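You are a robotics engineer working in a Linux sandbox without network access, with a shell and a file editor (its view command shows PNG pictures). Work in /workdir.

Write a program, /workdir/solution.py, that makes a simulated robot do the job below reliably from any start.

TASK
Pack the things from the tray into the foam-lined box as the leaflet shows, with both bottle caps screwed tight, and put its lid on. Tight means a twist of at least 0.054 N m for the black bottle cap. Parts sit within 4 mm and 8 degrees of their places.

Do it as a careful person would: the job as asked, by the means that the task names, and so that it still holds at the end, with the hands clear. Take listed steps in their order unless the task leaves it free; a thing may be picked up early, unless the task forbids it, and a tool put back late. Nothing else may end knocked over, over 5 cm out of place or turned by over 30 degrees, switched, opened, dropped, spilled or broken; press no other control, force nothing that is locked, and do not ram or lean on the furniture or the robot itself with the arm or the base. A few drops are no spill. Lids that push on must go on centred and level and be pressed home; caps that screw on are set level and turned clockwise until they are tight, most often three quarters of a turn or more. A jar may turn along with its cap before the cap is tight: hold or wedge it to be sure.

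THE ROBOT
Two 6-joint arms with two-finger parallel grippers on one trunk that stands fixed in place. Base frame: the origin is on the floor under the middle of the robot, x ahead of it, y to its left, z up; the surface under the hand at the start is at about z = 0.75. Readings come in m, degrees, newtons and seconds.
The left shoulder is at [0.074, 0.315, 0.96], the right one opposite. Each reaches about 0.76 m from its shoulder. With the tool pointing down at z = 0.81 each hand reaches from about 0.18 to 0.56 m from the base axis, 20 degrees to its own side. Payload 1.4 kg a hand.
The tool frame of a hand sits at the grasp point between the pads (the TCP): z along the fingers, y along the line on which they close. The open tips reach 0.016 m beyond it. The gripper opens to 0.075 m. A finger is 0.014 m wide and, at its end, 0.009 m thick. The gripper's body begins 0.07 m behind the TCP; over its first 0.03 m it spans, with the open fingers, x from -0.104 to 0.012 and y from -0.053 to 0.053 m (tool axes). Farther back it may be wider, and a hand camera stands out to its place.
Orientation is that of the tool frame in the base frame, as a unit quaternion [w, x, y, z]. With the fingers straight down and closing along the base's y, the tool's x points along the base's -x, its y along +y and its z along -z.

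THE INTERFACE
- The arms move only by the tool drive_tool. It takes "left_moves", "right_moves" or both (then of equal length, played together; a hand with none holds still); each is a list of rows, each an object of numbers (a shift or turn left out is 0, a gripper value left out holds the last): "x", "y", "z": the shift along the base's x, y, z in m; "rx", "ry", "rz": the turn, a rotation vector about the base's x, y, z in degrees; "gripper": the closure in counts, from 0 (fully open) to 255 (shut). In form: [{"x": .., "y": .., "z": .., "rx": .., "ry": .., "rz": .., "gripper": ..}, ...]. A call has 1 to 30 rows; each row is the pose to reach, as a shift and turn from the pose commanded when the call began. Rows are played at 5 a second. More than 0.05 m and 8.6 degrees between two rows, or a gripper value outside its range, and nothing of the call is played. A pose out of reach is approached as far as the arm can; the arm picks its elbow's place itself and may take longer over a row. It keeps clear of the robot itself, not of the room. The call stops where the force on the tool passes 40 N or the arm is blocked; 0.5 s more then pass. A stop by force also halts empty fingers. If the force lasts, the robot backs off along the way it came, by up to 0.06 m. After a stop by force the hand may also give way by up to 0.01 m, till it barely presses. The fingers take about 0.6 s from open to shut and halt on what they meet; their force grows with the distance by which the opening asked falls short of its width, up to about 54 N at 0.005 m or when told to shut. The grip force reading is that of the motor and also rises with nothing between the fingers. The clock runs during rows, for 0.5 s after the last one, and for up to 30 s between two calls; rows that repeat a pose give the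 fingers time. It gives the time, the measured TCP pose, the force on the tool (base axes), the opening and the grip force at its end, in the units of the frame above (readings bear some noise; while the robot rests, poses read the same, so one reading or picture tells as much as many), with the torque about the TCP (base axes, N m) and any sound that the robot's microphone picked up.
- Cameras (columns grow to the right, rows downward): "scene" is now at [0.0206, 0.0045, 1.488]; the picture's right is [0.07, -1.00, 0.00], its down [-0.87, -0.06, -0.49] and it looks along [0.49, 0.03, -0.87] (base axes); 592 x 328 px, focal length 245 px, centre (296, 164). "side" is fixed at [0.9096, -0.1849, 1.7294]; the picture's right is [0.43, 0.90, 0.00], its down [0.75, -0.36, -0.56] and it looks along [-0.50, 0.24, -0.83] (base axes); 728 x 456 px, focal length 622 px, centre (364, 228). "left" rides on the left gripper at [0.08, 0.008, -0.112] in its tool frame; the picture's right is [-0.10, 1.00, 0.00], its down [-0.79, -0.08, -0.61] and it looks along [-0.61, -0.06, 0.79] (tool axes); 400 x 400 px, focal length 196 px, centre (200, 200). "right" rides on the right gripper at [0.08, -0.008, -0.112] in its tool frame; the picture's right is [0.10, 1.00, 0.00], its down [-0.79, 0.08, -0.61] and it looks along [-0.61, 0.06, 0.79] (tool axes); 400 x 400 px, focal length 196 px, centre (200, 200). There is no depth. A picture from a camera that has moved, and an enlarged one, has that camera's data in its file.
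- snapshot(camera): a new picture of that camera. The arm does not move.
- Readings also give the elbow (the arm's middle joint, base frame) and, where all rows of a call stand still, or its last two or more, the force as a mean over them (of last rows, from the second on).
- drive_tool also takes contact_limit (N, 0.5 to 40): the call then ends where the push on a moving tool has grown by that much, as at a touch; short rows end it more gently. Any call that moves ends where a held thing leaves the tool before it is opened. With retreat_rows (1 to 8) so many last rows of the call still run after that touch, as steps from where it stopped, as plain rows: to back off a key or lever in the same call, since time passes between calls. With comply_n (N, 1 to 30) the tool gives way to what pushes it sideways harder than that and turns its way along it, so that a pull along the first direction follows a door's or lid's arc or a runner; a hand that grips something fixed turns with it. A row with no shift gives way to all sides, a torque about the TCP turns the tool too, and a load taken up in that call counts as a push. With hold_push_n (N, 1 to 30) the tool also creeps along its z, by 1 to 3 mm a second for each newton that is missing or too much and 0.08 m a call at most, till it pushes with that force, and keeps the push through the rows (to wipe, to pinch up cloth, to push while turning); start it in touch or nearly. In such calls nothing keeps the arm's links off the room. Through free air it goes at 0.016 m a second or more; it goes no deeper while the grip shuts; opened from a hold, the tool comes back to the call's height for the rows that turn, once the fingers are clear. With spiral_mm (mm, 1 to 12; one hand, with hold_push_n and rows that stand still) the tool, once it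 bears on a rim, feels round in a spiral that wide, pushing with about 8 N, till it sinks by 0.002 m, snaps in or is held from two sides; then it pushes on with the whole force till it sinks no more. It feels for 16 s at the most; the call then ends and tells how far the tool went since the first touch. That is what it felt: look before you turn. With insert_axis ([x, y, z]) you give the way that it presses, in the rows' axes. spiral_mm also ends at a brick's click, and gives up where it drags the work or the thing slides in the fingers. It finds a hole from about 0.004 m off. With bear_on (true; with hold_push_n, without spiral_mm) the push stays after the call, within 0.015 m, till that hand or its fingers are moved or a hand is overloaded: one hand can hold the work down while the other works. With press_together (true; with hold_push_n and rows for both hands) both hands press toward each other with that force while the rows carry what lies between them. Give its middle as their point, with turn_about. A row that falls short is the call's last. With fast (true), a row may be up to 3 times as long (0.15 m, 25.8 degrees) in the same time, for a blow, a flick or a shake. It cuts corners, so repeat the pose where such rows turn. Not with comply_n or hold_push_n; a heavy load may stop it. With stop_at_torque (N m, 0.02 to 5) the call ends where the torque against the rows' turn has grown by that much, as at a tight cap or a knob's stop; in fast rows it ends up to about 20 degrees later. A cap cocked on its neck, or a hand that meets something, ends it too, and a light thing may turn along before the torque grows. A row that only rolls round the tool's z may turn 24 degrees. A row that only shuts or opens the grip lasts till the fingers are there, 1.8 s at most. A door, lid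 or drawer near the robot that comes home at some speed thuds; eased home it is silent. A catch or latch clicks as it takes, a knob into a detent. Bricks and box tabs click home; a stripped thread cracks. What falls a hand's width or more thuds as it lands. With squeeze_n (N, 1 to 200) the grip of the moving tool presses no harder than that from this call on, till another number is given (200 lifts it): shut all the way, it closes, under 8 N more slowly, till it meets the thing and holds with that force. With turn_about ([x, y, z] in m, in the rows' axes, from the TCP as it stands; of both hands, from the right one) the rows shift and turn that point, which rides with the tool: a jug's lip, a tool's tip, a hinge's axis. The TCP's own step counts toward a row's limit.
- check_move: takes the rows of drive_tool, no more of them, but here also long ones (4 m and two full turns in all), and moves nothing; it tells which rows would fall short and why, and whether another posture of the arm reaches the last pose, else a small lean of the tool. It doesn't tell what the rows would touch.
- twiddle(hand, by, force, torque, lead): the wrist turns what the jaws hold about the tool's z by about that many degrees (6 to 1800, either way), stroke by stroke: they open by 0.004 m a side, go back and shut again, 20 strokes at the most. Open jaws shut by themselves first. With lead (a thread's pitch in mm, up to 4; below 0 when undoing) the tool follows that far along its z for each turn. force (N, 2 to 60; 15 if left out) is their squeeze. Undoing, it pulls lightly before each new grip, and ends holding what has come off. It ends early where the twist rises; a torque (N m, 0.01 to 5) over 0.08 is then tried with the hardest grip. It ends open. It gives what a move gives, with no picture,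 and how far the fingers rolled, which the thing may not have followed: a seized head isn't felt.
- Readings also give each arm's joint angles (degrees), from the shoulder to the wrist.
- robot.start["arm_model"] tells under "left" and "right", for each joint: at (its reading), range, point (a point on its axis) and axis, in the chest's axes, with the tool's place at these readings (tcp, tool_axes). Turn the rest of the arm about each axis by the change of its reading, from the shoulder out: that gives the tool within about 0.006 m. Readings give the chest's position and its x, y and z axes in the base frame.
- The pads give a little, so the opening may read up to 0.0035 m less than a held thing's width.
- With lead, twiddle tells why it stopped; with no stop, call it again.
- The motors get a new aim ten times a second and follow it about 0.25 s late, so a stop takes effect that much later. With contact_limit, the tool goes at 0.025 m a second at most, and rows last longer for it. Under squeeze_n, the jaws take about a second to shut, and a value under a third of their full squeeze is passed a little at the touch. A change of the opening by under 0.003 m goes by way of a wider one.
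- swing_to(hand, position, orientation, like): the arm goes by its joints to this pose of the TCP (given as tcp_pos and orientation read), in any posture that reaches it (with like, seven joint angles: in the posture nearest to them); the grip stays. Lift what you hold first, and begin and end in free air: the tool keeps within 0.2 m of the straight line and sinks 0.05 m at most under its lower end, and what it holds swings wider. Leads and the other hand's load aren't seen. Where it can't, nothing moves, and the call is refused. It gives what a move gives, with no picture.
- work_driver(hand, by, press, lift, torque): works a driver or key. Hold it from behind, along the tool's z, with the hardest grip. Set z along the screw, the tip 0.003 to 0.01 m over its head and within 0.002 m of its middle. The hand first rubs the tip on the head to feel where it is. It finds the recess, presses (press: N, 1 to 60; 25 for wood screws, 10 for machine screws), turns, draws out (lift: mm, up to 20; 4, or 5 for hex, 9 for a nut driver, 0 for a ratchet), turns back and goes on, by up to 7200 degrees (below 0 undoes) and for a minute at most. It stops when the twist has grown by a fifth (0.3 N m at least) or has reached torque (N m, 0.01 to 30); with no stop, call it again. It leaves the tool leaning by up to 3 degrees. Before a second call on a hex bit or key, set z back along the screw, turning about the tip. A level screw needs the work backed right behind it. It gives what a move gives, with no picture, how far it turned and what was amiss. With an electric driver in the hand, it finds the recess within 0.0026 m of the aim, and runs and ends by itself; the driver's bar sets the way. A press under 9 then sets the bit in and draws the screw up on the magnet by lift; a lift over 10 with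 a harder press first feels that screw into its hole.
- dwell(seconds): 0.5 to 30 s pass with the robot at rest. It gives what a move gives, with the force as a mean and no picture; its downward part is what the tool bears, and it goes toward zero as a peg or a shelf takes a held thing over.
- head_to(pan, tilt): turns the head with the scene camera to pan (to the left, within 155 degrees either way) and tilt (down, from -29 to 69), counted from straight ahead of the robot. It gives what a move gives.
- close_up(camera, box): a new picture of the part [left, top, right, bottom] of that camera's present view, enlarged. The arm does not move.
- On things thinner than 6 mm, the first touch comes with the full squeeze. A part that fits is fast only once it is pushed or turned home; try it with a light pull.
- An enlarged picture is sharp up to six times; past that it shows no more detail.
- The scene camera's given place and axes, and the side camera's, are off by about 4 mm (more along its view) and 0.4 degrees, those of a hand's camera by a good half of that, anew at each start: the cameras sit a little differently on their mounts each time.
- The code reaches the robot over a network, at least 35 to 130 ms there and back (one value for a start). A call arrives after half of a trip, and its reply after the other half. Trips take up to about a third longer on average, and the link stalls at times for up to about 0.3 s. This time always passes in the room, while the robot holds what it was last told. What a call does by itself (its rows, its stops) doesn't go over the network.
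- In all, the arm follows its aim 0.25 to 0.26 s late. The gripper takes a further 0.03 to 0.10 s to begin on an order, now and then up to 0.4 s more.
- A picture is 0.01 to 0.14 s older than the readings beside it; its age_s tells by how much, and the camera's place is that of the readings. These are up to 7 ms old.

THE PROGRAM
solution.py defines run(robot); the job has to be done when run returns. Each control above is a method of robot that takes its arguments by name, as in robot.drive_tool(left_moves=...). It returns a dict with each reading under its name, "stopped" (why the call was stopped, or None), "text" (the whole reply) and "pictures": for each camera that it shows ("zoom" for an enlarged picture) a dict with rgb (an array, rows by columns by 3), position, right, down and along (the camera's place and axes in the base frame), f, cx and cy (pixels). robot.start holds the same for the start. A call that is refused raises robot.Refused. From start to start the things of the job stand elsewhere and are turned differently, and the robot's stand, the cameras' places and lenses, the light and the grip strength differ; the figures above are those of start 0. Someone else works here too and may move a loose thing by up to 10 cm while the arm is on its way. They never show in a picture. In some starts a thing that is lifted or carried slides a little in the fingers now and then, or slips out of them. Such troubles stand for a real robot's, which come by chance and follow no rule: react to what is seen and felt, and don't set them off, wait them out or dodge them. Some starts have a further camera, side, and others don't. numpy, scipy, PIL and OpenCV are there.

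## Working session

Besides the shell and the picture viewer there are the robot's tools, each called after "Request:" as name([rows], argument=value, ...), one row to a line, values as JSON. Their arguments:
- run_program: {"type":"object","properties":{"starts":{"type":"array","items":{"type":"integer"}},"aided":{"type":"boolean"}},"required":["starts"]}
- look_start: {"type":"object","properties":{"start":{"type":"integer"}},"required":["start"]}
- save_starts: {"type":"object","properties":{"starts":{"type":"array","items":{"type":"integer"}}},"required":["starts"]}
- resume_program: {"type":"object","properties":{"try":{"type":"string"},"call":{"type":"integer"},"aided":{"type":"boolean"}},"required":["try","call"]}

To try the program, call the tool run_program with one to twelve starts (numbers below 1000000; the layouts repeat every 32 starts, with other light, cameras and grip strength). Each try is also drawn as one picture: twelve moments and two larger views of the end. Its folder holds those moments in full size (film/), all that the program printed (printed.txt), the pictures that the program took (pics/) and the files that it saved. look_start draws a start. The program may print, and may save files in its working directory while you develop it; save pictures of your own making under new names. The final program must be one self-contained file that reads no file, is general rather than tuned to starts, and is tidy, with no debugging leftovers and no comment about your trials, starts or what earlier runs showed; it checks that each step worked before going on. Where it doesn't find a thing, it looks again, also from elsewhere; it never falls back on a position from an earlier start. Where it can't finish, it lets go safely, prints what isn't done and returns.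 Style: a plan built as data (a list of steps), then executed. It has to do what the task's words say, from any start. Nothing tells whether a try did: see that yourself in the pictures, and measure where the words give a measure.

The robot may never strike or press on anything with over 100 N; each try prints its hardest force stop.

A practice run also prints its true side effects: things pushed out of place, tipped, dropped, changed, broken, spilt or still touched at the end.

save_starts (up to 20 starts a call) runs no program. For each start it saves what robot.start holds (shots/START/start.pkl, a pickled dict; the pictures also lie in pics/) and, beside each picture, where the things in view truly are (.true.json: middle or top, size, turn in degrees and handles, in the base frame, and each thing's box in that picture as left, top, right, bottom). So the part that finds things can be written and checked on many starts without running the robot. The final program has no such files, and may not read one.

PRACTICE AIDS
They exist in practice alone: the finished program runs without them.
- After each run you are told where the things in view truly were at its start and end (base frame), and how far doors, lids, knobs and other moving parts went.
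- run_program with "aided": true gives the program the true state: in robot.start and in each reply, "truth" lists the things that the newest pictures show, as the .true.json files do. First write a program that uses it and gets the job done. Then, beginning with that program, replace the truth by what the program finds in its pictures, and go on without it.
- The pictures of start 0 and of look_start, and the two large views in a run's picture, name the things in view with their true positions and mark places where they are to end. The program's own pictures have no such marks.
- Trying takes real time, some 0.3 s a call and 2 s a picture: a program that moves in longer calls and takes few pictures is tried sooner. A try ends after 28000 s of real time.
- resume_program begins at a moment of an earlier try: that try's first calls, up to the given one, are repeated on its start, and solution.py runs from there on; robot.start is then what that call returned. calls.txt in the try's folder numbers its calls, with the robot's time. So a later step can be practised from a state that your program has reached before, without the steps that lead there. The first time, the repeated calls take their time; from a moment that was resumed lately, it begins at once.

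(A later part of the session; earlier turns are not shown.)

```bash
cd /workdir; cat src/60_plan.py src/50_arm.py
```

```text
# ---------------------------------------------------------------- grasps and ways from place to place

LIFT = 0.09         # how far a hand goes straight up from a grasp, and comes straight down
FINGER_GAP = 0.004  # between each open finger and the part
AMPLE_ROOM, LEAST_ROOM = 0.009, 0.002   # between the hand and anything else
TIGHT_ROOM = -0.001  # the same where there is no other way; the hand's model is a little larger than the hand
CARRY_COST = 2.0
HOLDS = {  # the width, depth and height of what the fingers may close on, in mm, if not the whole part
    'teal bottle': (24, 24, 52), 'brown bottle': (24, 24, 52), 'charger': (27, 27, 40), 'heater': (50, 27, 53),
    'adaptor': (60, 30, 46), 'red reel': (38, 18, 54), 'white reel': (38, 18, 54), 'green tube': (30, 18, 54),
    'white tube': (30, 18, 54), 'lid': (44, 14, 18)}
LOW_STYLES = {'cap': [(0, 0, 1.5, 0, 0), (0, 0, -1.5, 0, 0.5)], 'lid': [(0, 0, 5, 0, 0), (0, 0, 2, 0, 0.3)]}


def body_size(kind):
    return np.array(HOLDS[kind]) * MM if kind in HOLDS else SHAPES[kind].size


@dataclass
class Grasps:
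    tools: np.ndarray   # poses of the tool in the part's frame
    widths: np.ndarray
    costs: np.ndarray


@cache
def grasps_for(kind, fine):
    """Ways to hold a part: across each of its axes, from all round, deep or shallow, in the middle or near a corner."""
    shape, size = SHAPES[kind], body_size(kind)
    middle, half, rows = np.array([0, 0, size[Z] / 2]), np.minimum(size, shape.size) / 2, []
    if kind == 'lid':
        middle[Z] = shape.size[Z] - half[Z]
    for axis, sign, angle in itertools.product((X, Y, Z), (-1, 1), np.arange(180, -180, -5 if fine else -15) * DEG):
        if size[axis] > 0.067 or (axis == Z and kind in HOLDS):
            continue
        across = sign * np.eye(3)[axis]
        along = to_pose(np.r_[across * angle, 0, 0, 0])[:3, :3] @ ([0, 0, -1] if axis != Z else [0, -1, 0])
        tool = np.eye(4)
        tool[:3, :3] = np.c_[np.cross(across, along), across, along]
        side = -np.sign(along.round(3))
        main = side * (abs(along) > abs(along).max() - 1e-3) * ([1, 1, 1] if abs(along[Z]) < 0.1 else [0, 0, 1])
        top = side * [0, 0, 1] if abs(along[Z]) > 0.1 else main
        styles = [(top, 16, 10, 0, 0), (top, 16, 6, 0, 0.05), (top, 14, 3, 0, 0.2),
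                  (side, 14, 7, 0, 0.3), (side, 8, 3, 0, 1)]
        if fine:
            styles += [(side, 10, 4, 0, 0.7)] + [(face, *style) for face in np.diag(side) if face.any()
                                                 for style in ((8, 3, 0, 0.8), (14, 4, 4, 0.6), (14, 4, -4, 0.6))]
        for toward, inset, depth, aside, cost in LOW_STYLES.get(kind, styles):
            point = middle + toward * np.maximum(half - inset * MM, 0)
            pose = shift(*point) @ tool @ shift(aside * MM, 0, (depth - 16) * MM)
            edgewise = 0 if axis == Y else 3 if 'tube' in kind else 0.25
            rows.append((pose, size[axis], cost + edgewise + (point[X] / 0.022) ** 2))
    if kind == 'cap':
        rows = [(turn(Z, yaw) @ pose, width, cost) for pose, width, cost in rows for yaw in np.arange(0, 180, 15) * DEG
                if abs(pose[Y, Y]) > 0.9 and pose[Z, Z] < -0.4]
    tools, widths, costs = map(np.array, zip(*rows))
    _, first = np.unique(tools.reshape(-1, 16).round(4), axis=0, return_index=True)
    hand, body = (hand_solids(24), shape.solids[:1]) if kind == 'lid' else (hand_solids(40)[8:], shape.solids)
    first = first[clearance(hand, tools[first], [(np.eye(4), body)]) > 3 * MM]
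    return Grasps(tools[first], widths[first], costs[first])


@cache
def askew_grasps(kind, fine, up):
    """Grasps for a part that no square one reaches: the fingers meet its faces at an angle. Up is one of its axes."""
    square, shape, resting = grasps_for(kind, fine), SHAPES[kind], np.eye(4)
    resting[:3, :3] = Rotation.align_vectors([[0, 0, 1]], [up])[0].as_matrix()
    bases, rows = resting @ square.tools, []
    keep = (bases[:, Z, Z] < -0.3) & (abs(bases[:, Z, Y]) < 0.1) & (square.widths < (0.04 if up[Z] else 0.055))
    bases, size = bases[keep], np.minimum(body_size(kind), shape.size)
    body = np.meshgrid(*(np.linspace(-side / 2, side / 2, int(side / 0.004) + 2) for side in size))
    body = apply(resting @ shift(z=size[Z] / 2), np.stack(body, -1).reshape(-1, 3))
    for twist, tilt in itertools.product((-30, -15, 0, 15, 30), (-40, -30, -20, -10, 0, 10, 20, 30, 40)):
        angle = np.hypot(twist, tilt)
        if not 0 < angle < 43:
            continue
        level = shift(*bases[:, :3, 3].T) @ turn(Z, np.arctan2(-bases[:, 0, 1], bases[:, 1, 1]))
        tools = level @ turn(Z, twist * DEG) @ turn(X, tilt * DEG) @ inverse(level) @ bases
        tools = tools @ shift(z=square.widths[keep] / 2 * np.tan(abs(tilt) * DEG))
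        x, y, z = np.moveaxis(apply(inverse(tools), body), -1, 0)
        between = (x < 0.009) & (x > np.where(z > 0.005, -0.008, -0.05)) & (z < 0.017)
        low, high = np.where(between, y, 1).min(1), np.where(between, y, -1).max(1)
        good = (0.01 < high - low) & (high - low < WIDEST - 0.012)
        rows.append((inverse(resting) @ tools[good] @ shift(y=(low + high)[good] / 2),
                     np.ceil((high - low)[good] / 0.004 + 0.5) * 0.004, square.costs[keep][good] + (angle / 25) ** 2))
    return Grasps(*map(np.concatenate, zip(*rows)))


def open_hand(width):
    return hand_solids(round(min(width + 2 * FINGER_GAP, WIDEST) / MM), round(FINGER_GAP / MM) + 1)


def flatness(sights):
    """By how much an error in height shows as an error sideways, along these lines up to a camera."""
    return np.hypot(sights[..., X], sights[..., Y]) / np.maximum(sights[..., Z], 0.025)


def reach_costs(arm, tools):
    """What it costs to work at these tool poses, by their slant and reach alone; infinite where it can't be done."""
    slant = np.arccos(np.clip(-tools[..., 2, 2], -1, 1))
    camera_up = tools[..., 2, 0] > 0
    costs = np.full(slant.shape, np.inf)
    upright = (abs(tools[..., 2, 1]) < 0.72) & (slant < np.where(camera_up, 46, 76) * DEG)
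    leeway = np.minimum(arm.model.leeway(tools[upright]), arm.model.leeway(shift(z=0.03) @ tools[upright]))
    strain = 3 * np.maximum(1 - leeway / (10 * DEG), 0) ** 2 + ((slant / (50 * DEG)) ** 2 * (1 + camera_up))[upright]
    costs[upright] = np.where(leeway > 1.5 * DEG, 0.5 * strain, np.inf)
    return costs


def crowding(room, least):
    """What it costs to work with so little room."""
    costs = 2.5 * np.maximum(1 - room / AMPLE_ROOM, 0) ** 2 + np.maximum(LEAST_ROOM - room, 0) / MM
    return np.where(room > least, costs, np.inf)


def station_costs(arm, pose, grasps, obstacles, least):
    """What it costs to take a part from a pose, or leave it there, with each grasp that has the least room."""
    tools = pose @ grasps.tools
    costs = reach_costs(arm, tools)
    for width in np.unique(grasps.widths):
        index = np.flatnonzero(np.isfinite(costs) & (grasps.widths == width))
        room = np.full(len(index), AMPLE_ROOM)
        for height in (0, 0.012, 0.028, 0.05, LIFT):
            left = room > least
            if left.any():
                raised = arm.above(tools[index[left]], height)
                free = np.minimum(room[left], clearance(open_hand(width), raised, obstacles, AMPLE_ROOM, min(least, 0)))
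                room[left] = np.where(arm.model.leeway(raised) > 1 * DEG, free, least)
        costs[index] += crowding(room, least)
    return costs + arm.shyness(tools)


def rough_costs(arms, shape, poses, grasps, least):
    """The same at many resting places, for each arm and grasp, with nothing in the way but the surface."""
    costs = np.full((len(arms), len(poses), len(grasps.tools)), np.inf, np.float32)
    _, firsts, stances = np.unique(poses[:, Z, :3].round(), axis=0, return_index=True, return_inverse=True)
    for stance, pose in enumerate(poses[firsts]):
        room = np.array([lowest(open_hand(width), tool) for tool, width in zip(pose @ grasps.tools, grasps.widths)])
        near = crowding(room - lowest(shape.solids, pose), least)
        good = np.flatnonzero(np.isfinite(near))
        for some in np.array_split(np.flatnonzero(stances == stance), 10):
            for arm, table in zip(arms, costs):
                table[np.ix_(some, good)] = reach_costs(arm, poses[some, None] @ grasps.tools[good]) + near[good]
    return np.hstack(costs)


@dataclass
class Leg:
    """One carry: an arm takes a part by a grasp and leaves it at its place or, if not final, at a resting place."""
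    arm: Arm
    grasp: np.ndarray
    width: float
    end: np.ndarray
    final: bool
    cost: float


def first_leg(arms, grasps, take, leave, ends, rests, costs_at, direct):
    """The first carry of the cheapest chain of carries that ends at one of the ends.

    Take and leave (for each end) are the costs for each arm and grasp. The resting places come as poses, prices and
    rough costs, and are checked for room, by costs_at, only once a chain uses them.
    """
    carry = CARRY_COST + np.tile(grasps.costs, len(arms))
    if not np.isfinite(take).any() or not np.isfinite(leave).any():
        return None
    stops, checked = np.full((1, len(carry)), np.inf), set()
    if not direct or (take + carry + leave.min(0)).min() > 2.1 * CARRY_COST:
        poses, prices, stops = rests()
        stops = np.vstack([stops + prices[:, None] / 2, np.full(len(carry), np.inf)]).astype(np.float32)
    for _ in range(250):
        levels = [carry + leave.min(0)]  # what is still to pay with a part in hand and so many stops ahead
        totals = [take + levels[0] + (0 if direct else np.inf)]
        while len(levels) < 4 and np.min(totals) > 1.1 * CARRY_COST * (len(levels) + 1):
            levels.append(carry + (stops + (stops + levels[-1]).min(1)[:, None]).min(0))
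            totals.append(take + levels[-1])
        count, first = np.unravel_index(np.argmin(totals), np.shape(totals))
        if not np.isfinite(totals[count][first]):
            return None
        chain, held = [], first
        for level in levels[:count][::-1]:
            chain.append(int((stops[:, held] + (stops + level).min(1)).argmin()))
            held = (stops[chain[-1]] + level).argmin()
        if checked.issuperset(chain):
            arm, index = divmod(first, len(grasps.tools))
            end = poses[chain[0]] if chain else ends[leave[:, first].argmin()]
            return Leg(arms[arm], grasps.tools[index], grasps.widths[index], end, not chain, totals[count][first])
        for k in set(chain) - checked:
            stops[k] = costs_at(poses[k]) + prices[k] / 2
            checked.add(k)
    return None


def postures(shape):
    """The ways in which a part can rest on a flat surface, upright first."""
    return [shift(*-apply(tip, shape.middle)[0, :2], -lowest(shape.solids, tip)) @ tip
            for tip in (np.eye(4), turn(X, np.pi / 2), turn(Y, np.pi / 2))]


def resting_places(shape, surface, half, obstacles, upright):
    """Free poses on a level surface of the given half sizes, and what each costs for being near other things."""
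    xs, ys = (axis.ravel() for axis in np.meshgrid(*(np.linspace(0.012 - side, side - 0.012, 21) for side in half)))
    places = surface @ shift(xs, ys)
    free = clearance([drum(2, 9, 60)], places, obstacles, 0.07)
    kept = []
    for i in np.argsort(-free.round(3) - 0.1 * np.hypot(xs, ys), kind='stable'):
        if free[i] > 0.02 and all(np.hypot(xs[i] - xs[k], ys[i] - ys[k]) > 0.03 for k in kept):
            kept.append(i)
    poses = np.concatenate([(places[kept][:, None] @ turn(Z, np.arange(0, 360 if k else 180, 15) * DEG) @ posture)
                            .reshape(-1, 4, 4) for k, posture in enumerate(postures(shape)[:1 if upright else 3])])
    room = clearance([block(*shape.size[:2] / MM, 0, shape.size[Z] / MM)], poses, obstacles, 0.04)
    good = (abs(apply(inverse(surface) @ poses, shape.corners)[..., :2]) < half).all((1, 2)) & (room > 0.012)
    return poses[good], 1.5 * (1 - room[good] / 0.04) ** 2


def squared(held, kind, share):
    """How a part sits in the tool's frame once the fingers have centred it and turned it some of the way square."""
    axis = abs(held[Y, :3]).argmax()
    across = held[:3, axis] * np.sign(held[Y, axis])
    if kind == 'cap' and axis != Z:
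        across = unit(held[:3, :2] @ held[Y, :2])
    offset = across * (across @ (apply(held, SHAPES[kind].middle)[0] - PADS))
    twist = unit(np.cross(across, [0, 1, 0])) * np.arccos(min(across[Y], 1))
    return shift(*PADS) @ to_pose(np.r_[twist * share, 0, 0, 0]) @ shift(*-PADS - offset) @ held


# ---------------------------------------------------------------- the arms

# An arm's errors: the zero of each joint, the pose of its base, that of its camera, and each joint's sag under load.
OFFSET, BASE, MOUNT, SAG = slice(0, 6), slice(6, 12), slice(12, 18), slice(18, 24)
USUAL_ERRORS = np.r_[np.zeros(7), -0.7, np.zeros(10), 0, 0.05, 0.09, 0.35, 1.08, 0] * DEG
ERROR_SIGMA = np.r_[np.array([0.7, 0.7, 1, 4, 3, 4]) * DEG, np.diag(spread(0.4, (15, 6, 6))),
                    np.diag(spread(0.25, 2.5)), np.array([0.01, 0.04, 0.06, 0.25, 0.25, 0.1]) * DEG]
PICTURE_SIGMA = spread(0.08, 0.4)
PLAY = np.array([0.095, 0.045, 0.025, 0.025, 0.025, 0.065]) * DEG   # by which a link trails its motor
FRICTION = np.array([0.11, 0.23, 0.18, 0.16, 0.12, 0.18]) * DEG     # by which a motor trails its aim


class ArmModel:
    """Where the tool and its camera truly are at given joint readings."""

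    def __init__(self, side, mount):
        self.shoulder, self.mount = SHOULDER[side], mount
        self.errors = USUAL_ERRORS.copy()
        self.sightings = []

    def tool(self, joints, errors=None):
        errors = self.errors if errors is None else errors
        true = joints + errors[OFFSET] + errors[SAG] * weight_torques(joints)
        return self.shoulder @ to_pose(errors[BASE]) @ forward(true)

    def camera_in_tool(self, errors=None):
        return self.mount @ to_pose((self.errors if errors is None else errors)[MOUNT])

    def joints(self, tool):
        """The readings at which the tool is truly at these poses."""
        joints = backward(inverse(self.shoulder @ to_pose(self.errors[BASE])) @ tool) - self.errors[OFFSET]
        return joints - self.errors[SAG] * weight_torques(joints)

    def leeway(self, tool, which=slice(0, 6)):
        """The angle by which the joints stay inside their limits; negative where a pose can't be reached.

        The elbow has to stay bent, both as it is read and as it is without the shift of the base.
        """
        true = backward(inverse(self.shoulder @ to_pose(self.errors[BASE])) @ tool)
        low, high = true - np.maximum(self.errors[OFFSET], 0), true - np.minimum(self.errors[OFFSET], 0)
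        limits = np.minimum(low - JOINT_LOW, JOINT_HIGH - high)[..., which].min(-1)
        elbow = np.minimum(low[..., 2], backward(inverse(self.shoulder) @ tool)[..., 2] + 10 * DEG)
        return np.nan_to_num(np.min([limits, (elbow + 60 * DEG) / 2, low[..., 1] + 32 * DEG], 0), nan=-1.0)

    def learn(self, joints, camera, found, landmark):
        """Takes in a fit of a landmark, seen by a camera that was thought to be at the given pose."""
        seen = inverse(camera) @ found.pose
        shake = lever(inverse(seen)) @ PICTURE_SIGMA
        noise = shake @ shake.T + inverse(found.information + inverse(spread(20, 100) ** 2))
        self.sightings.append((joints, seen, np.linalg.cholesky(inverse(noise)).T, landmark))

    def solve(self):
        """Fits the errors to all sightings and gives each one's misfit, in standard deviations."""
        joints, seen, weights, landmarks = map(np.array, zip(*self.sightings))

        def misfit(errors):
            camera = self.tool(joints, errors) @ self.camera_in_tool(errors)
            return (weights @ to_step(inverse(camera @ seen) @ landmarks)[..., None])[..., 0]

        for _ in range(6):
            residual = misfit(self.errors)
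            slopes = np.stack([(misfit(self.errors + 1e-6 * e) - residual) / 1e-6 for e in np.eye(24)], -1)
            size = np.sqrt((residual ** 2).mean(1))
            trust = np.repeat(1 / (1 + (size / max(2, 2 * np.median(size))) ** 2) ** 2, 6)
            slopes = slopes.reshape(-1, 24)
            covariance = inverse(slopes.T * trust @ slopes + np.diag(ERROR_SIGMA ** -2))
            pull = slopes.T * trust @ residual.ravel() + (self.errors - USUAL_ERRORS) / ERROR_SIGMA ** 2
            self.errors = self.errors - covariance @ pull
        return size


def read_pose(reply, side):
    w, x, y, z = reply[side + '_orientation']
    pose = shift(*reply[side + '_tcp_pos'])
    pose[:3, :3] = Rotation.from_quat([x, y, z, w]).as_matrix()
    return pose


def read_joints(reply, side):
    joints = backward(inverse(SHOULDER[side]) @ read_pose(reply, side))
    if np.isnan(joints).any():
        q, sign = reply[side + '_joint angles'], 1 if side == 'left' else -1
        joints = np.array([-sign * q[0], q[1], q[3] - 90, q[4] - 90, sign * (q[5] - 90), sign * q[6]]) * DEG
    return joints
```

```bash
cd /workdir; cat src/55_move.py src/80_run.py
```

```text
CALMING_ROWS = 5    # after a long move the hand sways on for a moment, though its readings stand still


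def attitude(shoulder, x, y, z, lean, sideways, roll):
    """Tool poses at these points, leaning away from the shoulder and to the side, and rolled."""
    bearing = np.arctan2(y - shoulder[1, 3], x - shoulder[0, 3])
    return shift(x, y, z) @ turn(Z, bearing) @ turn(Y, -lean) @ turn(X, sideways) @ turn(Z, roll) @ POINT_DOWN


def subdivide(waypoints, pace=1.0):
    """Joint angles along straight legs between the waypoints, in steps that one row can take."""
    path = []
    for a, b in zip(waypoints, waypoints[1:]):
        steps = np.diff(forward(np.linspace(a, b, 21)), axis=0)
        shifts = np.linalg.norm(steps[:, :3, 3], axis=1).max() / 0.042
        turns = np.linalg.norm(steps[:, :3, :3], axis=(1, 2)).max() / np.sqrt(2) / (7.4 * DEG)
        path += list(np.linspace(a, b, int(20 * max(shifts, turns) / pace) + 2)[1:])


class Arm:
    """Moves one arm to true poses and takes pictures with its camera."""

    def __init__(self, robot, side):
        self.robot, self.side = robot, side
        self.lens = robot.start['pictures'][side]
        self.model = ArmModel(side, inverse(read_pose(robot.start, side)) @ camera_pose(self.lens))
        self.aim = self.joints = read_joints(robot.start, side)
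        self.heading = np.zeros(6)
        self.droop = np.zeros(6)        # what is added to the aim to bear the load
        self.rest = np.array([55 if side == 'left' else -55, 4, 14, -33, 0, 0]) * DEG
        self.part = self.held = None    # what the hand carries, and its pose in the tool's frame
        self.taken = []                 # the poses in that frame at which it may have been taken
        self.mishaps = []               # tool poses at which something went wrong
        self.read(robot.start)

    def read(self, reply):
        motors, self.reading = read_joints(reply, self.side), read_pose(reply, self.side)
        self.joints = np.clip(self.joints, motors - PLAY, motors + PLAY)
        self.opening = reply[self.side + '_opening']
        self.force = np.array(reply[self.side + '_ft_force'])  # dev
        self.torque = np.array(reply[self.side + '_ft_torque'])  # dev
        self.text = reply['text']  # dev

    @property
    def tool(self):
        return self.model.tool(self.joints)

    @property
    def load(self):
        """The pose and the solids of the part in the hand."""
        return self.tool @ self.held, self.part.shape.solids

    @property
    def empty(self):
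        """Whether the shut fingers have nothing between them."""
        return self.opening < 0.0012

    @contextmanager
    def trying(self, tool):
        """Remembers a tool pose if there is trouble at it, so that others are preferred from then on."""
        try:
            yield
        except Lost:
            raise
        except Trouble:
            self.mishaps.append(tool)
            raise

    def shyness(self, tools):
        """What tool poses cost for being like those at which there was trouble."""
        return sum(3 * np.exp(-((tools - tool)[..., :3, :] ** 2).sum(-2) @ [8, 8, 8, 2000]) for tool in self.mishaps)

    def hand(self):
        return hand_solids(round(self.opening / MM))

    def send(self, rows, opening=None, **options):
        """Plays rows of shifts and turns; gives the reason if the arm was stopped."""
        rows = [dict(zip(('x', 'y', 'z', 'rx', 'ry', 'rz'), map(float, row))) for row in rows]
        if opening is not None:
            rows[0]['gripper'] = float(np.clip(255 * (1 - opening / WIDEST), 0, 255))
        reply = self.robot.drive_tool(**{self.side + '_moves': rows}, **options)
        self.read(reply)
        return reply['stopped'] or ('out of reach' if 'out of reach' in reply['text'] else None)

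    def drive(self, path, opening=None, gain=0.7, **options):
        """Takes the joints through the rows of a path; gives the reason if the arm was stopped.

        Each aim is set ahead by the joints' friction and play. By the gain, what is still missed goes into later aims.
        """
        if np.isnan(path).any():
            raise Trouble(f'the {self.side} arm cannot reach that far')
        for first in range(0, len(path), 26):
            part, headings = np.array(path[first:first + 26]), [self.heading]
            for step in np.diff([self.joints, *part], axis=0):
                headings.append(np.clip(headings[-1] + step / (0.12 * DEG), -1, 1))
            aims = part + (FRICTION + PLAY) * headings[1:]
            before, poses = forward(self.aim + self.droop), forward(subdivide([self.aim, *aims], 1.13) + self.droop)
            turns = to_step(poses @ inverse(before))[:, :3] / DEG
            stopped = self.send(np.c_[poses[:, :3, 3] - before[:3, 3], turns], opening, **options)
            if stopped:
                self.aim, self.heading, self.droop = self.joints, np.zeros(6), np.zeros(6)
                return stopped
            miss = gain * (self.joints - part[-1])
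            self.aim, self.heading, self.droop = aims[-1] + miss, headings[-1], (self.droop - miss) * bool(self.part)
        return None

    def settle(self, tool, tolerance):
        """Corrects the arm until the tool is at a pose, asking less the longer it takes; tells whether it got there."""
        for slack in (1, 1, 1, 1.2, 1.4, 1.7, 2, 2.5, 3):
            distance, angle = gap(self.tool, tool)
            if distance + 0.05 * angle < slack * tolerance:
                return True
            self.drive(subdivide([self.joints, self.model.joints(tool)]), gain=0.6)
        return gap(self.tool, tool)[0] < 4 * tolerance

    def grip(self, opening, squeeze=200):
        self.send([np.zeros(6)], opening, squeeze_n=squeeze)

    def column(self, tool, height, step=0.02, **options):
        """Goes straight up or down to some height above a tool pose, and at once onto that line."""
        now = self.tool[2, 3] - tool[2, 3]
        heights = np.linspace(now, height, int(abs(height - now) / step) + 2)[1:]
        path = self.model.joints(self.above(tool, np.r_[heights, height]))
        return self.drive(subdivide([self.joints, *path]), **options)

    def ease(self, tool, *heights):
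        """Steps down toward a tool pose; tells whether the way was free.

        As no joint has to turn back, the hand keeps well to its line.
        """
        for height in heights:
            way = self.tool[Z, 3] - tool[Z, 3] - height
            if way > 0.0015:
                self.column(tool, height, max(way / 3.5, 0.0015), gain=0.6)
            if self.tool[Z, 3] - tool[Z, 3] - height > 0.015:
                return False
        return True

    def rise(self):
        """Goes straight up from where the hand has worked, slowly at first."""
        tool = self.tool
        self.column(tool, 0.025, 0.01)
        self.column(tool, LIFT)
        self.settle(self.above(tool, LIFT), 0.004)

    def room(self, tools, obstacles, enough=0.03):
        """The clearance of the hand and its load at each of the tool poses."""
        room = clearance(self.hand(), tools, obstacles, enough)
        if self.part:
            room = np.minimum(room, clearance(self.part.shape.solids, tools @ self.held, obstacles, enough))
        return room

    def above(self, tools, height):
        """The tool poses raised by some height; where that is out of reach, leaning out just enough."""
        tools = shift(z=height) @ tools
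        bearing = np.arctan2(*(tools[..., :2, 3] - self.model.shoulder[:2, 3]).T[::-1])
        pivot = shift(*tools[..., :3, 3].T) @ turn(Z, bearing)
        result = tools
        for lean in np.arange(1, 250 * np.max(height), 1.5) * DEG:
            short = (self.model.leeway(result, slice(1, 4)) < 3 * DEG) & (lean < 250 * DEG * np.asarray(height))
            if not short.any():
                break
            result = np.where(short[..., None, None], pivot @ turn(Y, -lean) @ inverse(pivot) @ tools, result)
        return result

    def raised(self, joints, level):
        """Joint angles that lift the tool to some level, if it is lower and that can be reached."""
        tool = self.model.tool(joints)
        tool = self.above(tool, max(level - tool[2, 3], 0))
        return self.model.joints(tool) if self.model.leeway(tool) > 0 else joints

    def travel(self, goal, obstacles, opening=None, margin=0.02):
        """Goes to a tool pose, or to given joint angles, by a way that is clear."""
        start, end = self.joints, goal if goal.ndim == 1 else self.model.joints(goal)
        if np.isnan(end).any():
            raise Trouble('a pose is out of reach')
        ends = self.model.tool(np.array([start, end]))
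        tucked = [np.r_[joints[0], self.rest[1:5], joints[5]] for joints in (start, end)]
        ways = [[]]
        for height in (0.89, 0.92, 0.96):
            up, over = self.raised(start, height), self.raised(end, height)
            ways += [[up], [over], [up, over]]
        ways += [[up, tucked[0], over], [up, tucked[1], over], [up, *tucked, over]]
        rooms = self.room(ends, obstacles)
        for slope, way in itertools.product((0.15, 0), ways):
            tools = self.model.tool(subdivide([start, *way, end], 0.4))
            needed = 0.8 * rooms - 1 * MM + slope * np.linalg.norm(tools[:, None, :3, 3] - ends[:, :3, 3], axis=2)
            if (self.room(tools, obstacles, margin) >= np.minimum(needed.min(1), margin)).all():
                stopped = self.drive(subdivide([start, *way, *[end] * (1 + CALMING_ROWS)]), opening)
                if stopped and gap(self.tool, ends[1])[0] > (0.03 if stopped == 'out of reach' else 0.01):
                    raise Trouble(f'the {self.side} arm was stopped: {stopped}')
                return
        raise Trouble(f'the {self.side} arm has no clear way')

    def look(self, points=None, border=0.01):
        """A picture from the hand's camera, taken at rest; with points, enlarged to show them and a border."""
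        for attempt in range(3):
            if attempt:
                self.send([np.zeros(6)])
            pose = self.tool @ self.model.camera_in_tool()
            if points is None:
                picture = self.robot.snapshot(camera=self.side)['pictures'][self.side]
            else:
                box = self.frame(pose, points, border)
                picture = self.robot.close_up(camera=self.side, box=box)['pictures']['zoom']
            if gap(self.reading, camera_pose(picture) @ inverse(self.model.mount))[0] < 2.2 * MM:
                break
        return View(picture, pose, [(self.tool, self.hand()[:10])])

    def frame(self, camera, points, border):
        whole = View(self.lens, camera)
        width = whole.rgb.shape[1]
        pixels = whole.project(points).clip(0, width)
        distance = np.linalg.norm(np.mean(points, 0) - camera[:3, 3])
        size = int(np.clip(np.ptp(pixels, axis=0).max() + 2 * border * whole.focal / distance, width / 5, width))
        left, top = np.clip((pixels.min(0) + pixels.max(0) - size) / 2, 0, width - size).astype(int).tolist()
        return [left, top, left + size, top + size]

    def vantage(self, points, angles, heights, obstacles, margin, leeway, weights=1.0, directions=(UP,)):
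        """A tool pose of a given lean, sideways lean and roll that shows the points from one of the directions."""
        middle = points.mean(0)
        offsets = np.arange(-0.33, 0.331, 0.03)
        x, y, z = (axis.ravel() for axis in np.meshgrid(middle[0] + offsets, middle[1] + offsets, heights))
        tools = attitude(self.model.shoulder, x, y, z, *(np.array(angles) * DEG))
        wrists = apply(tools, (-0.044, 0, -0.1663))[:, 0]
        ahead = np.linalg.norm(wrists[:, :2] - self.model.shoulder[:2, 3], axis=1) > 0.2
        tools = tools[(self.model.leeway(tools) > leeway) & ahead & (np.minimum(x, wrists[:, 0]) > 0.18)]
        cameras = tools @ self.model.camera_in_tool()
        local = apply(inverse(cameras), points)
        u, v = abs(local[..., 0] / local[..., 2]), local[..., 1] / local[..., 2]
        free = np.min([0.95 - u, v + 0.95, 0.35 - v, u - v - 0.2, local[..., 2]], 0)
        distance = np.linalg.norm(local, axis=2)
        facing = ((cameras[:, None, :3, 3] - points) @ np.transpose(directions)).max(2) / distance
        score = (np.clip(free / 0.15, 0, 1) * facing ** 2 / np.sqrt(distance) * weights).sum(1)
        best = np.argsort(-score)[:200]
        clear = best[(score[best] > 0) & (self.room(tools[best], obstacles, margin) >= margin)]
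        return tools[clear[0]] if len(clear) else None


# ---------------------------------------------------------------- caps, lid and recovery

PITCH = 0.0025
CAP_Z, TIGHT_CAP_Z = 0.066, 0.062   # of a cap's foot in the box's frame, when it is set on and when it is tight
LEAST_TURN = 240 * DEG
CAP_SQUEEZE = 12        # N
TWIST = 0.07            # N m at which a stroke ends; the job asks for 0.054
CAP_WIDTH = 0.019       # leaves the open fingers a little less than the usual gap
STROKE_STEP = 6 * DEG


class Job(Packer):
    def stroke_for(self, cap):
        """The arm that can turn a cap farthest at one go, and its grasps along that stroke, clockwise."""
        yaws = -np.arange(0, 2 * np.pi, STROKE_STEP)
        pose = self.box @ shift(*(inverse(self.box) @ cap.pose)[:2, 3], TIGHT_CAP_Z)
        obstacles = self.obstacles(self.bottle_for(cap.place), *self.caps())
        strokes = []
        for arm, slant in itertools.product(self.arms.values(), np.array([0, 15, 30, -15, 45]) * DEG):
            tools = turn(Z, yaws) @ shift(z=0.0105) @ turn(Y, slant) @ shift(z=0.016) @ POINT_DOWN
            costs = station_costs(arm, pose, Grasps(tools, np.full(len(yaws), CAP_WIDTH), 0 * yaws), obstacles, 0.003)
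            good = np.tile(np.isfinite(costs) & (arm.model.leeway(pose @ tools) > 5 * DEG), 2)
            for first in range(len(yaws)):
                length = np.argmin(good[first:])
                strokes.append((min(length * STROKE_STEP, 150 * DEG) - 2 * abs(slant) + 0.001 * length, length, arm,
                                np.roll(tools, -first, 0)[:length]))
        _, length, arm, tools = max(strokes, key=lambda stroke: stroke[0] - 9 * (stroke[1] < 7))
        if length < 7:
            raise Trouble('no hand can turn the cap')
        return arm, inverse(cap.pose) @ shift(z=cap.pose[Z, 3] - pose[Z, 3]) @ pose @ tools

    def caps(self):
        return [part for part in self.parts if part.kind == 'cap' and part.place]

    def twist(self, arm, cap, stroke, squeeze, **options):
        """Grips a cap, turns it along a stroke and goes back open; gives the clockwise angle and why it ended."""
        arm.settle(cap.pose @ stroke[0], 0.001)
        arm.grip(0, squeeze)
        if abs(arm.opening - cap.shape.size[X]) > 0.005:
            arm.grip(CAP_WIDTH + 2 * FINGER_GAP)
            cap.place = None
            self.forget(cap)
            raise Lost('the cap is not on its bottle')
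        start = arm.tool  # dev
        angles = -np.unwrap(yaw_of(stroke @ inverse(stroke[0])))
        path = arm.model.joints(shift(z=-0.0015 - PITCH * angles / (2 * np.pi)) @ cap.pose @ stroke)
        stopped = arm.drive(subdivide([arm.joints, *path[1:], path[-1]]), gain=0, **options)
        reached = np.linalg.norm(path - arm.joints, axis=1).argmin()
        LOG(' twist', round(angles[reached] / DEG), (stopped or '')[:45], D(start, arm.tool), arm.torque, arm.force, arm.opening, [t for t in TEXT(arm.text) if 'stopped' not in t])
        if stopped:
            centre = shift(*cap.pose[:3, 3])
            eased = centre @ turn(Z, 4 * DEG) @ inverse(centre) @ arm.tool
            arm.drive(subdivide([arm.joints, arm.model.joints(eased)]), gain=0)
        arm.grip(CAP_WIDTH + 2 * FINGER_GAP)
        cap.turned += angles[reached]
        cap.pose[Z, 3] = self.box[Z, 3] + max(CAP_Z - PITCH * max(cap.turned, 0) / (2 * np.pi), TIGHT_CAP_Z)
        arm.drive(subdivide([arm.joints, *arm.model.joints(cap.pose @ stroke[reached::-1])]))
        return angles[reached], stopped

    def screw_on(self, name):
        """Sets a cap on its bottle and turns it until two strokes in a row end at the twist that makes it tight.

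        The light grip slips before the thread can be harmed. A cap that jams early is undone, to be set on anew.
        """
        self.pack(name)
        cap, stalls = self.packed(name), 0
        arm, stroke = self.stroke_for(cap)
        LOG('screw', arm.side, len(stroke) * STROKE_STEP / DEG, np.arccos(-stroke[0][2, 2].clip(-1, 1)) / DEG)
        self.reach_round(arm, cap, stroke[0], CAP_WIDTH)
        for _ in range(4 + int(8 * np.pi / (len(stroke) * STROKE_STEP))):
            squeeze = CAP_SQUEEZE + max(cap.turned - 4 * np.pi, 0)
            angle, stopped = self.twist(arm, cap, stroke, squeeze, stop_at_torque=TWIST)
            if stopped and 'torque' not in stopped:
                raise Trouble(f'the hand was stopped at the cap: {stopped}')
            stalls = 0 if not stopped else stalls + 1 if angle < 40 * DEG else 1
            if stalls == 2:
                break
        jammed = stalls < 2 or cap.turned < LEAST_TURN
        if jammed or not self.sits_down(arm, cap):
            self.unscrew(arm, cap, stroke)
            raise Trouble(f'the {name} did not get tight')

    def sits_down(self, arm, cap):
        """Whether a cap shows level, and as far down on its bottle as a tight one."""
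        arm.rise()
        view = arm.look(cap.corners, 0.06)
        self.check_box([view], cap.pose, spread((0.3, 0.3, 3), (3, 3, 1)))
        found = fit(cap.shape, cap.pose, [view], spread(2, (0.7, 0.7, 3)), self.blockers(cap))
        LOG(' screwed', round(cap.turned / DEG), round(found.support, 2), D(cap.pose, found.pose), (inverse(self.box) @ found.pose)[:3, 3] / MM)
        SHOW(view, cap.shape, found.pose)
        low, level = found.pose[Z, 3] < self.box[Z, 3] + CAP_Z - 0.5 * MM, found.pose[Z, Z] > np.cos(6 * DEG)
        return found.support > 0.45 and low and level

    def unscrew(self, arm, cap, stroke):
        self.reach_round(arm, cap, stroke[-1], CAP_WIDTH)
        cap.turned = min(cap.turned, 4 * np.pi)
        for _ in range(2 + int(cap.turned / (len(stroke) * STROKE_STEP))):
            self.twist(arm, cap, stroke[::-1], 2 * CAP_SQUEEZE)
        cap.place, cap.turned = None, 0

    def inspect(self):
        """Makes sure, before the lid hides them, where the box is and that the parts are still in their places."""
        arm, parts = self.arms['right'], [part for part in self.parts if part.place]
        views = self.tour(arm, np.array([apply(part.pose, part.shape.middle)[0] for part in parts]), 4)
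        self.check_box(views, self.box, spread((0.1, 0.1, 1), (4, 4, 1)))
        for part in parts:
            found = refine(part.shape, part.pose, views, spread(2, 1.5), 2 * MM, self.blockers(part))
            LOG(' inspect', part.place, round(found.support, 2), found.count, D(part.pose, found.pose))
            if found.count > 60 and found.support < 0.65 and part.kind != 'cap' and 'bottle' not in part.kind:
                self.check_seat(arm, part, part.place, inverse(self.box) @ part.pose, views)

    def close(self):
        self.pack(*POCKETS)
        if not self.holder():
            self.inspect()
        self.pack('lid')

    def uncover(self):
        """Takes a lid that is not home from the box back to the table."""
        self.errand, leg = (None, ()), self.plan(self.lid, None)
        if leg is None:
            raise Trouble('no hand can take the lid')
        self.pick(leg.arm, self.lid, leg)
        self.deliver(leg.arm, leg)

    def clear_hands(self):
        """Gives up a part that has slipped out, and takes the hands up from between things."""
        for arm in self.arms.values():
            if arm.part and arm.empty:
                self.forget(arm.part)
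                arm.grip(2 * FINGER_GAP)
                arm.part = None
            if arm.room(arm.tool, self.surroundings())[0] < 0.005:
                arm.rise()

    def put_back(self):
        """Sets down what a hand still holds."""
        if arm := self.holder():
            self.look_at_hold(arm)
            end = self.way_back(arm).end
            self.hover(arm, end @ inverse(arm.held))
            self.set_down(arm, end)

    def recover(self):
        """Finds out anew where things are, after a trouble."""
        self.clear_hands()
        if not self.surveys:
            return
        if not self.holder_of(self.lid):
            self.put_back()
        if self.loose('lid') and self.lid.pose[Z, 3] > TABLE_Z + 0.04:
            self.uncover()
        moved = self.follow_box()
        if self.loose('lid'):
            self.find_lid()
        if self.missing() or not moved and set(self.loose()) - {self.lid}:
            self.survey()


# ---------------------------------------------------------------- the plan

TRIES = 8
PLAN = [  # what each step is for, its method and the arguments
    ('find the box and calibrate the arms', Job.prepare, ()),
    ('find the lid', Job.find_lid, ()),
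    ('find the parts', Job.survey, ()),
    ('pack the bottles', Job.pack, ('teal bottle', 'brown bottle')),
    ("screw on the teal bottle's cap", Job.screw_on, ('teal cap',)),
    ("screw on the brown bottle's cap", Job.screw_on, ('brown cap',)),
    ('pack the soap and the batteries', Job.pack, ('soap', 'left battery', 'right battery')),
    ('pack the plugs', Job.pack, ('charger', 'adaptor', 'heater')),
    ('pack the reels', Job.pack, ('red reel', 'white reel')),
    ('pack the tubes', Job.pack, ('green tube', 'white tube')),
    ('pack the cartons', Job.pack, ('thread', 'plasters', 'cotton buds')),
    ('check the box and put the lid on', Job.close, ()),
    ('take the hands away', Job.park, ())]


def attempt(job, title, *actions):
    """Carries out some actions; tells whether they worked."""
    try:
        for action in actions:
            action()
    except (Trouble, job.robot.Refused, ValueError) as trouble:
        print(f'Trouble in "{title}": {trouble}')
        LOG('TROUBLE', title, repr(trouble), WHERE(trouble))
        return False
    return True


def run(robot):
    job = Job(robot)
    for number, (title, method, arguments) in enumerate(PLAN):
        step = partial(method, job, *arguments)
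        if not (attempt(job, title, step) or any(attempt(job, title, job.recover, step) for _ in range(TRIES))):
            for action in (job.clear_hands, job.put_back, job.park):
                attempt(job, 'let go', action)
            print('Not done:', '; '.join(title for title, *_ in PLAN[number:]))
            return
    print('The box is packed and closed.')
```

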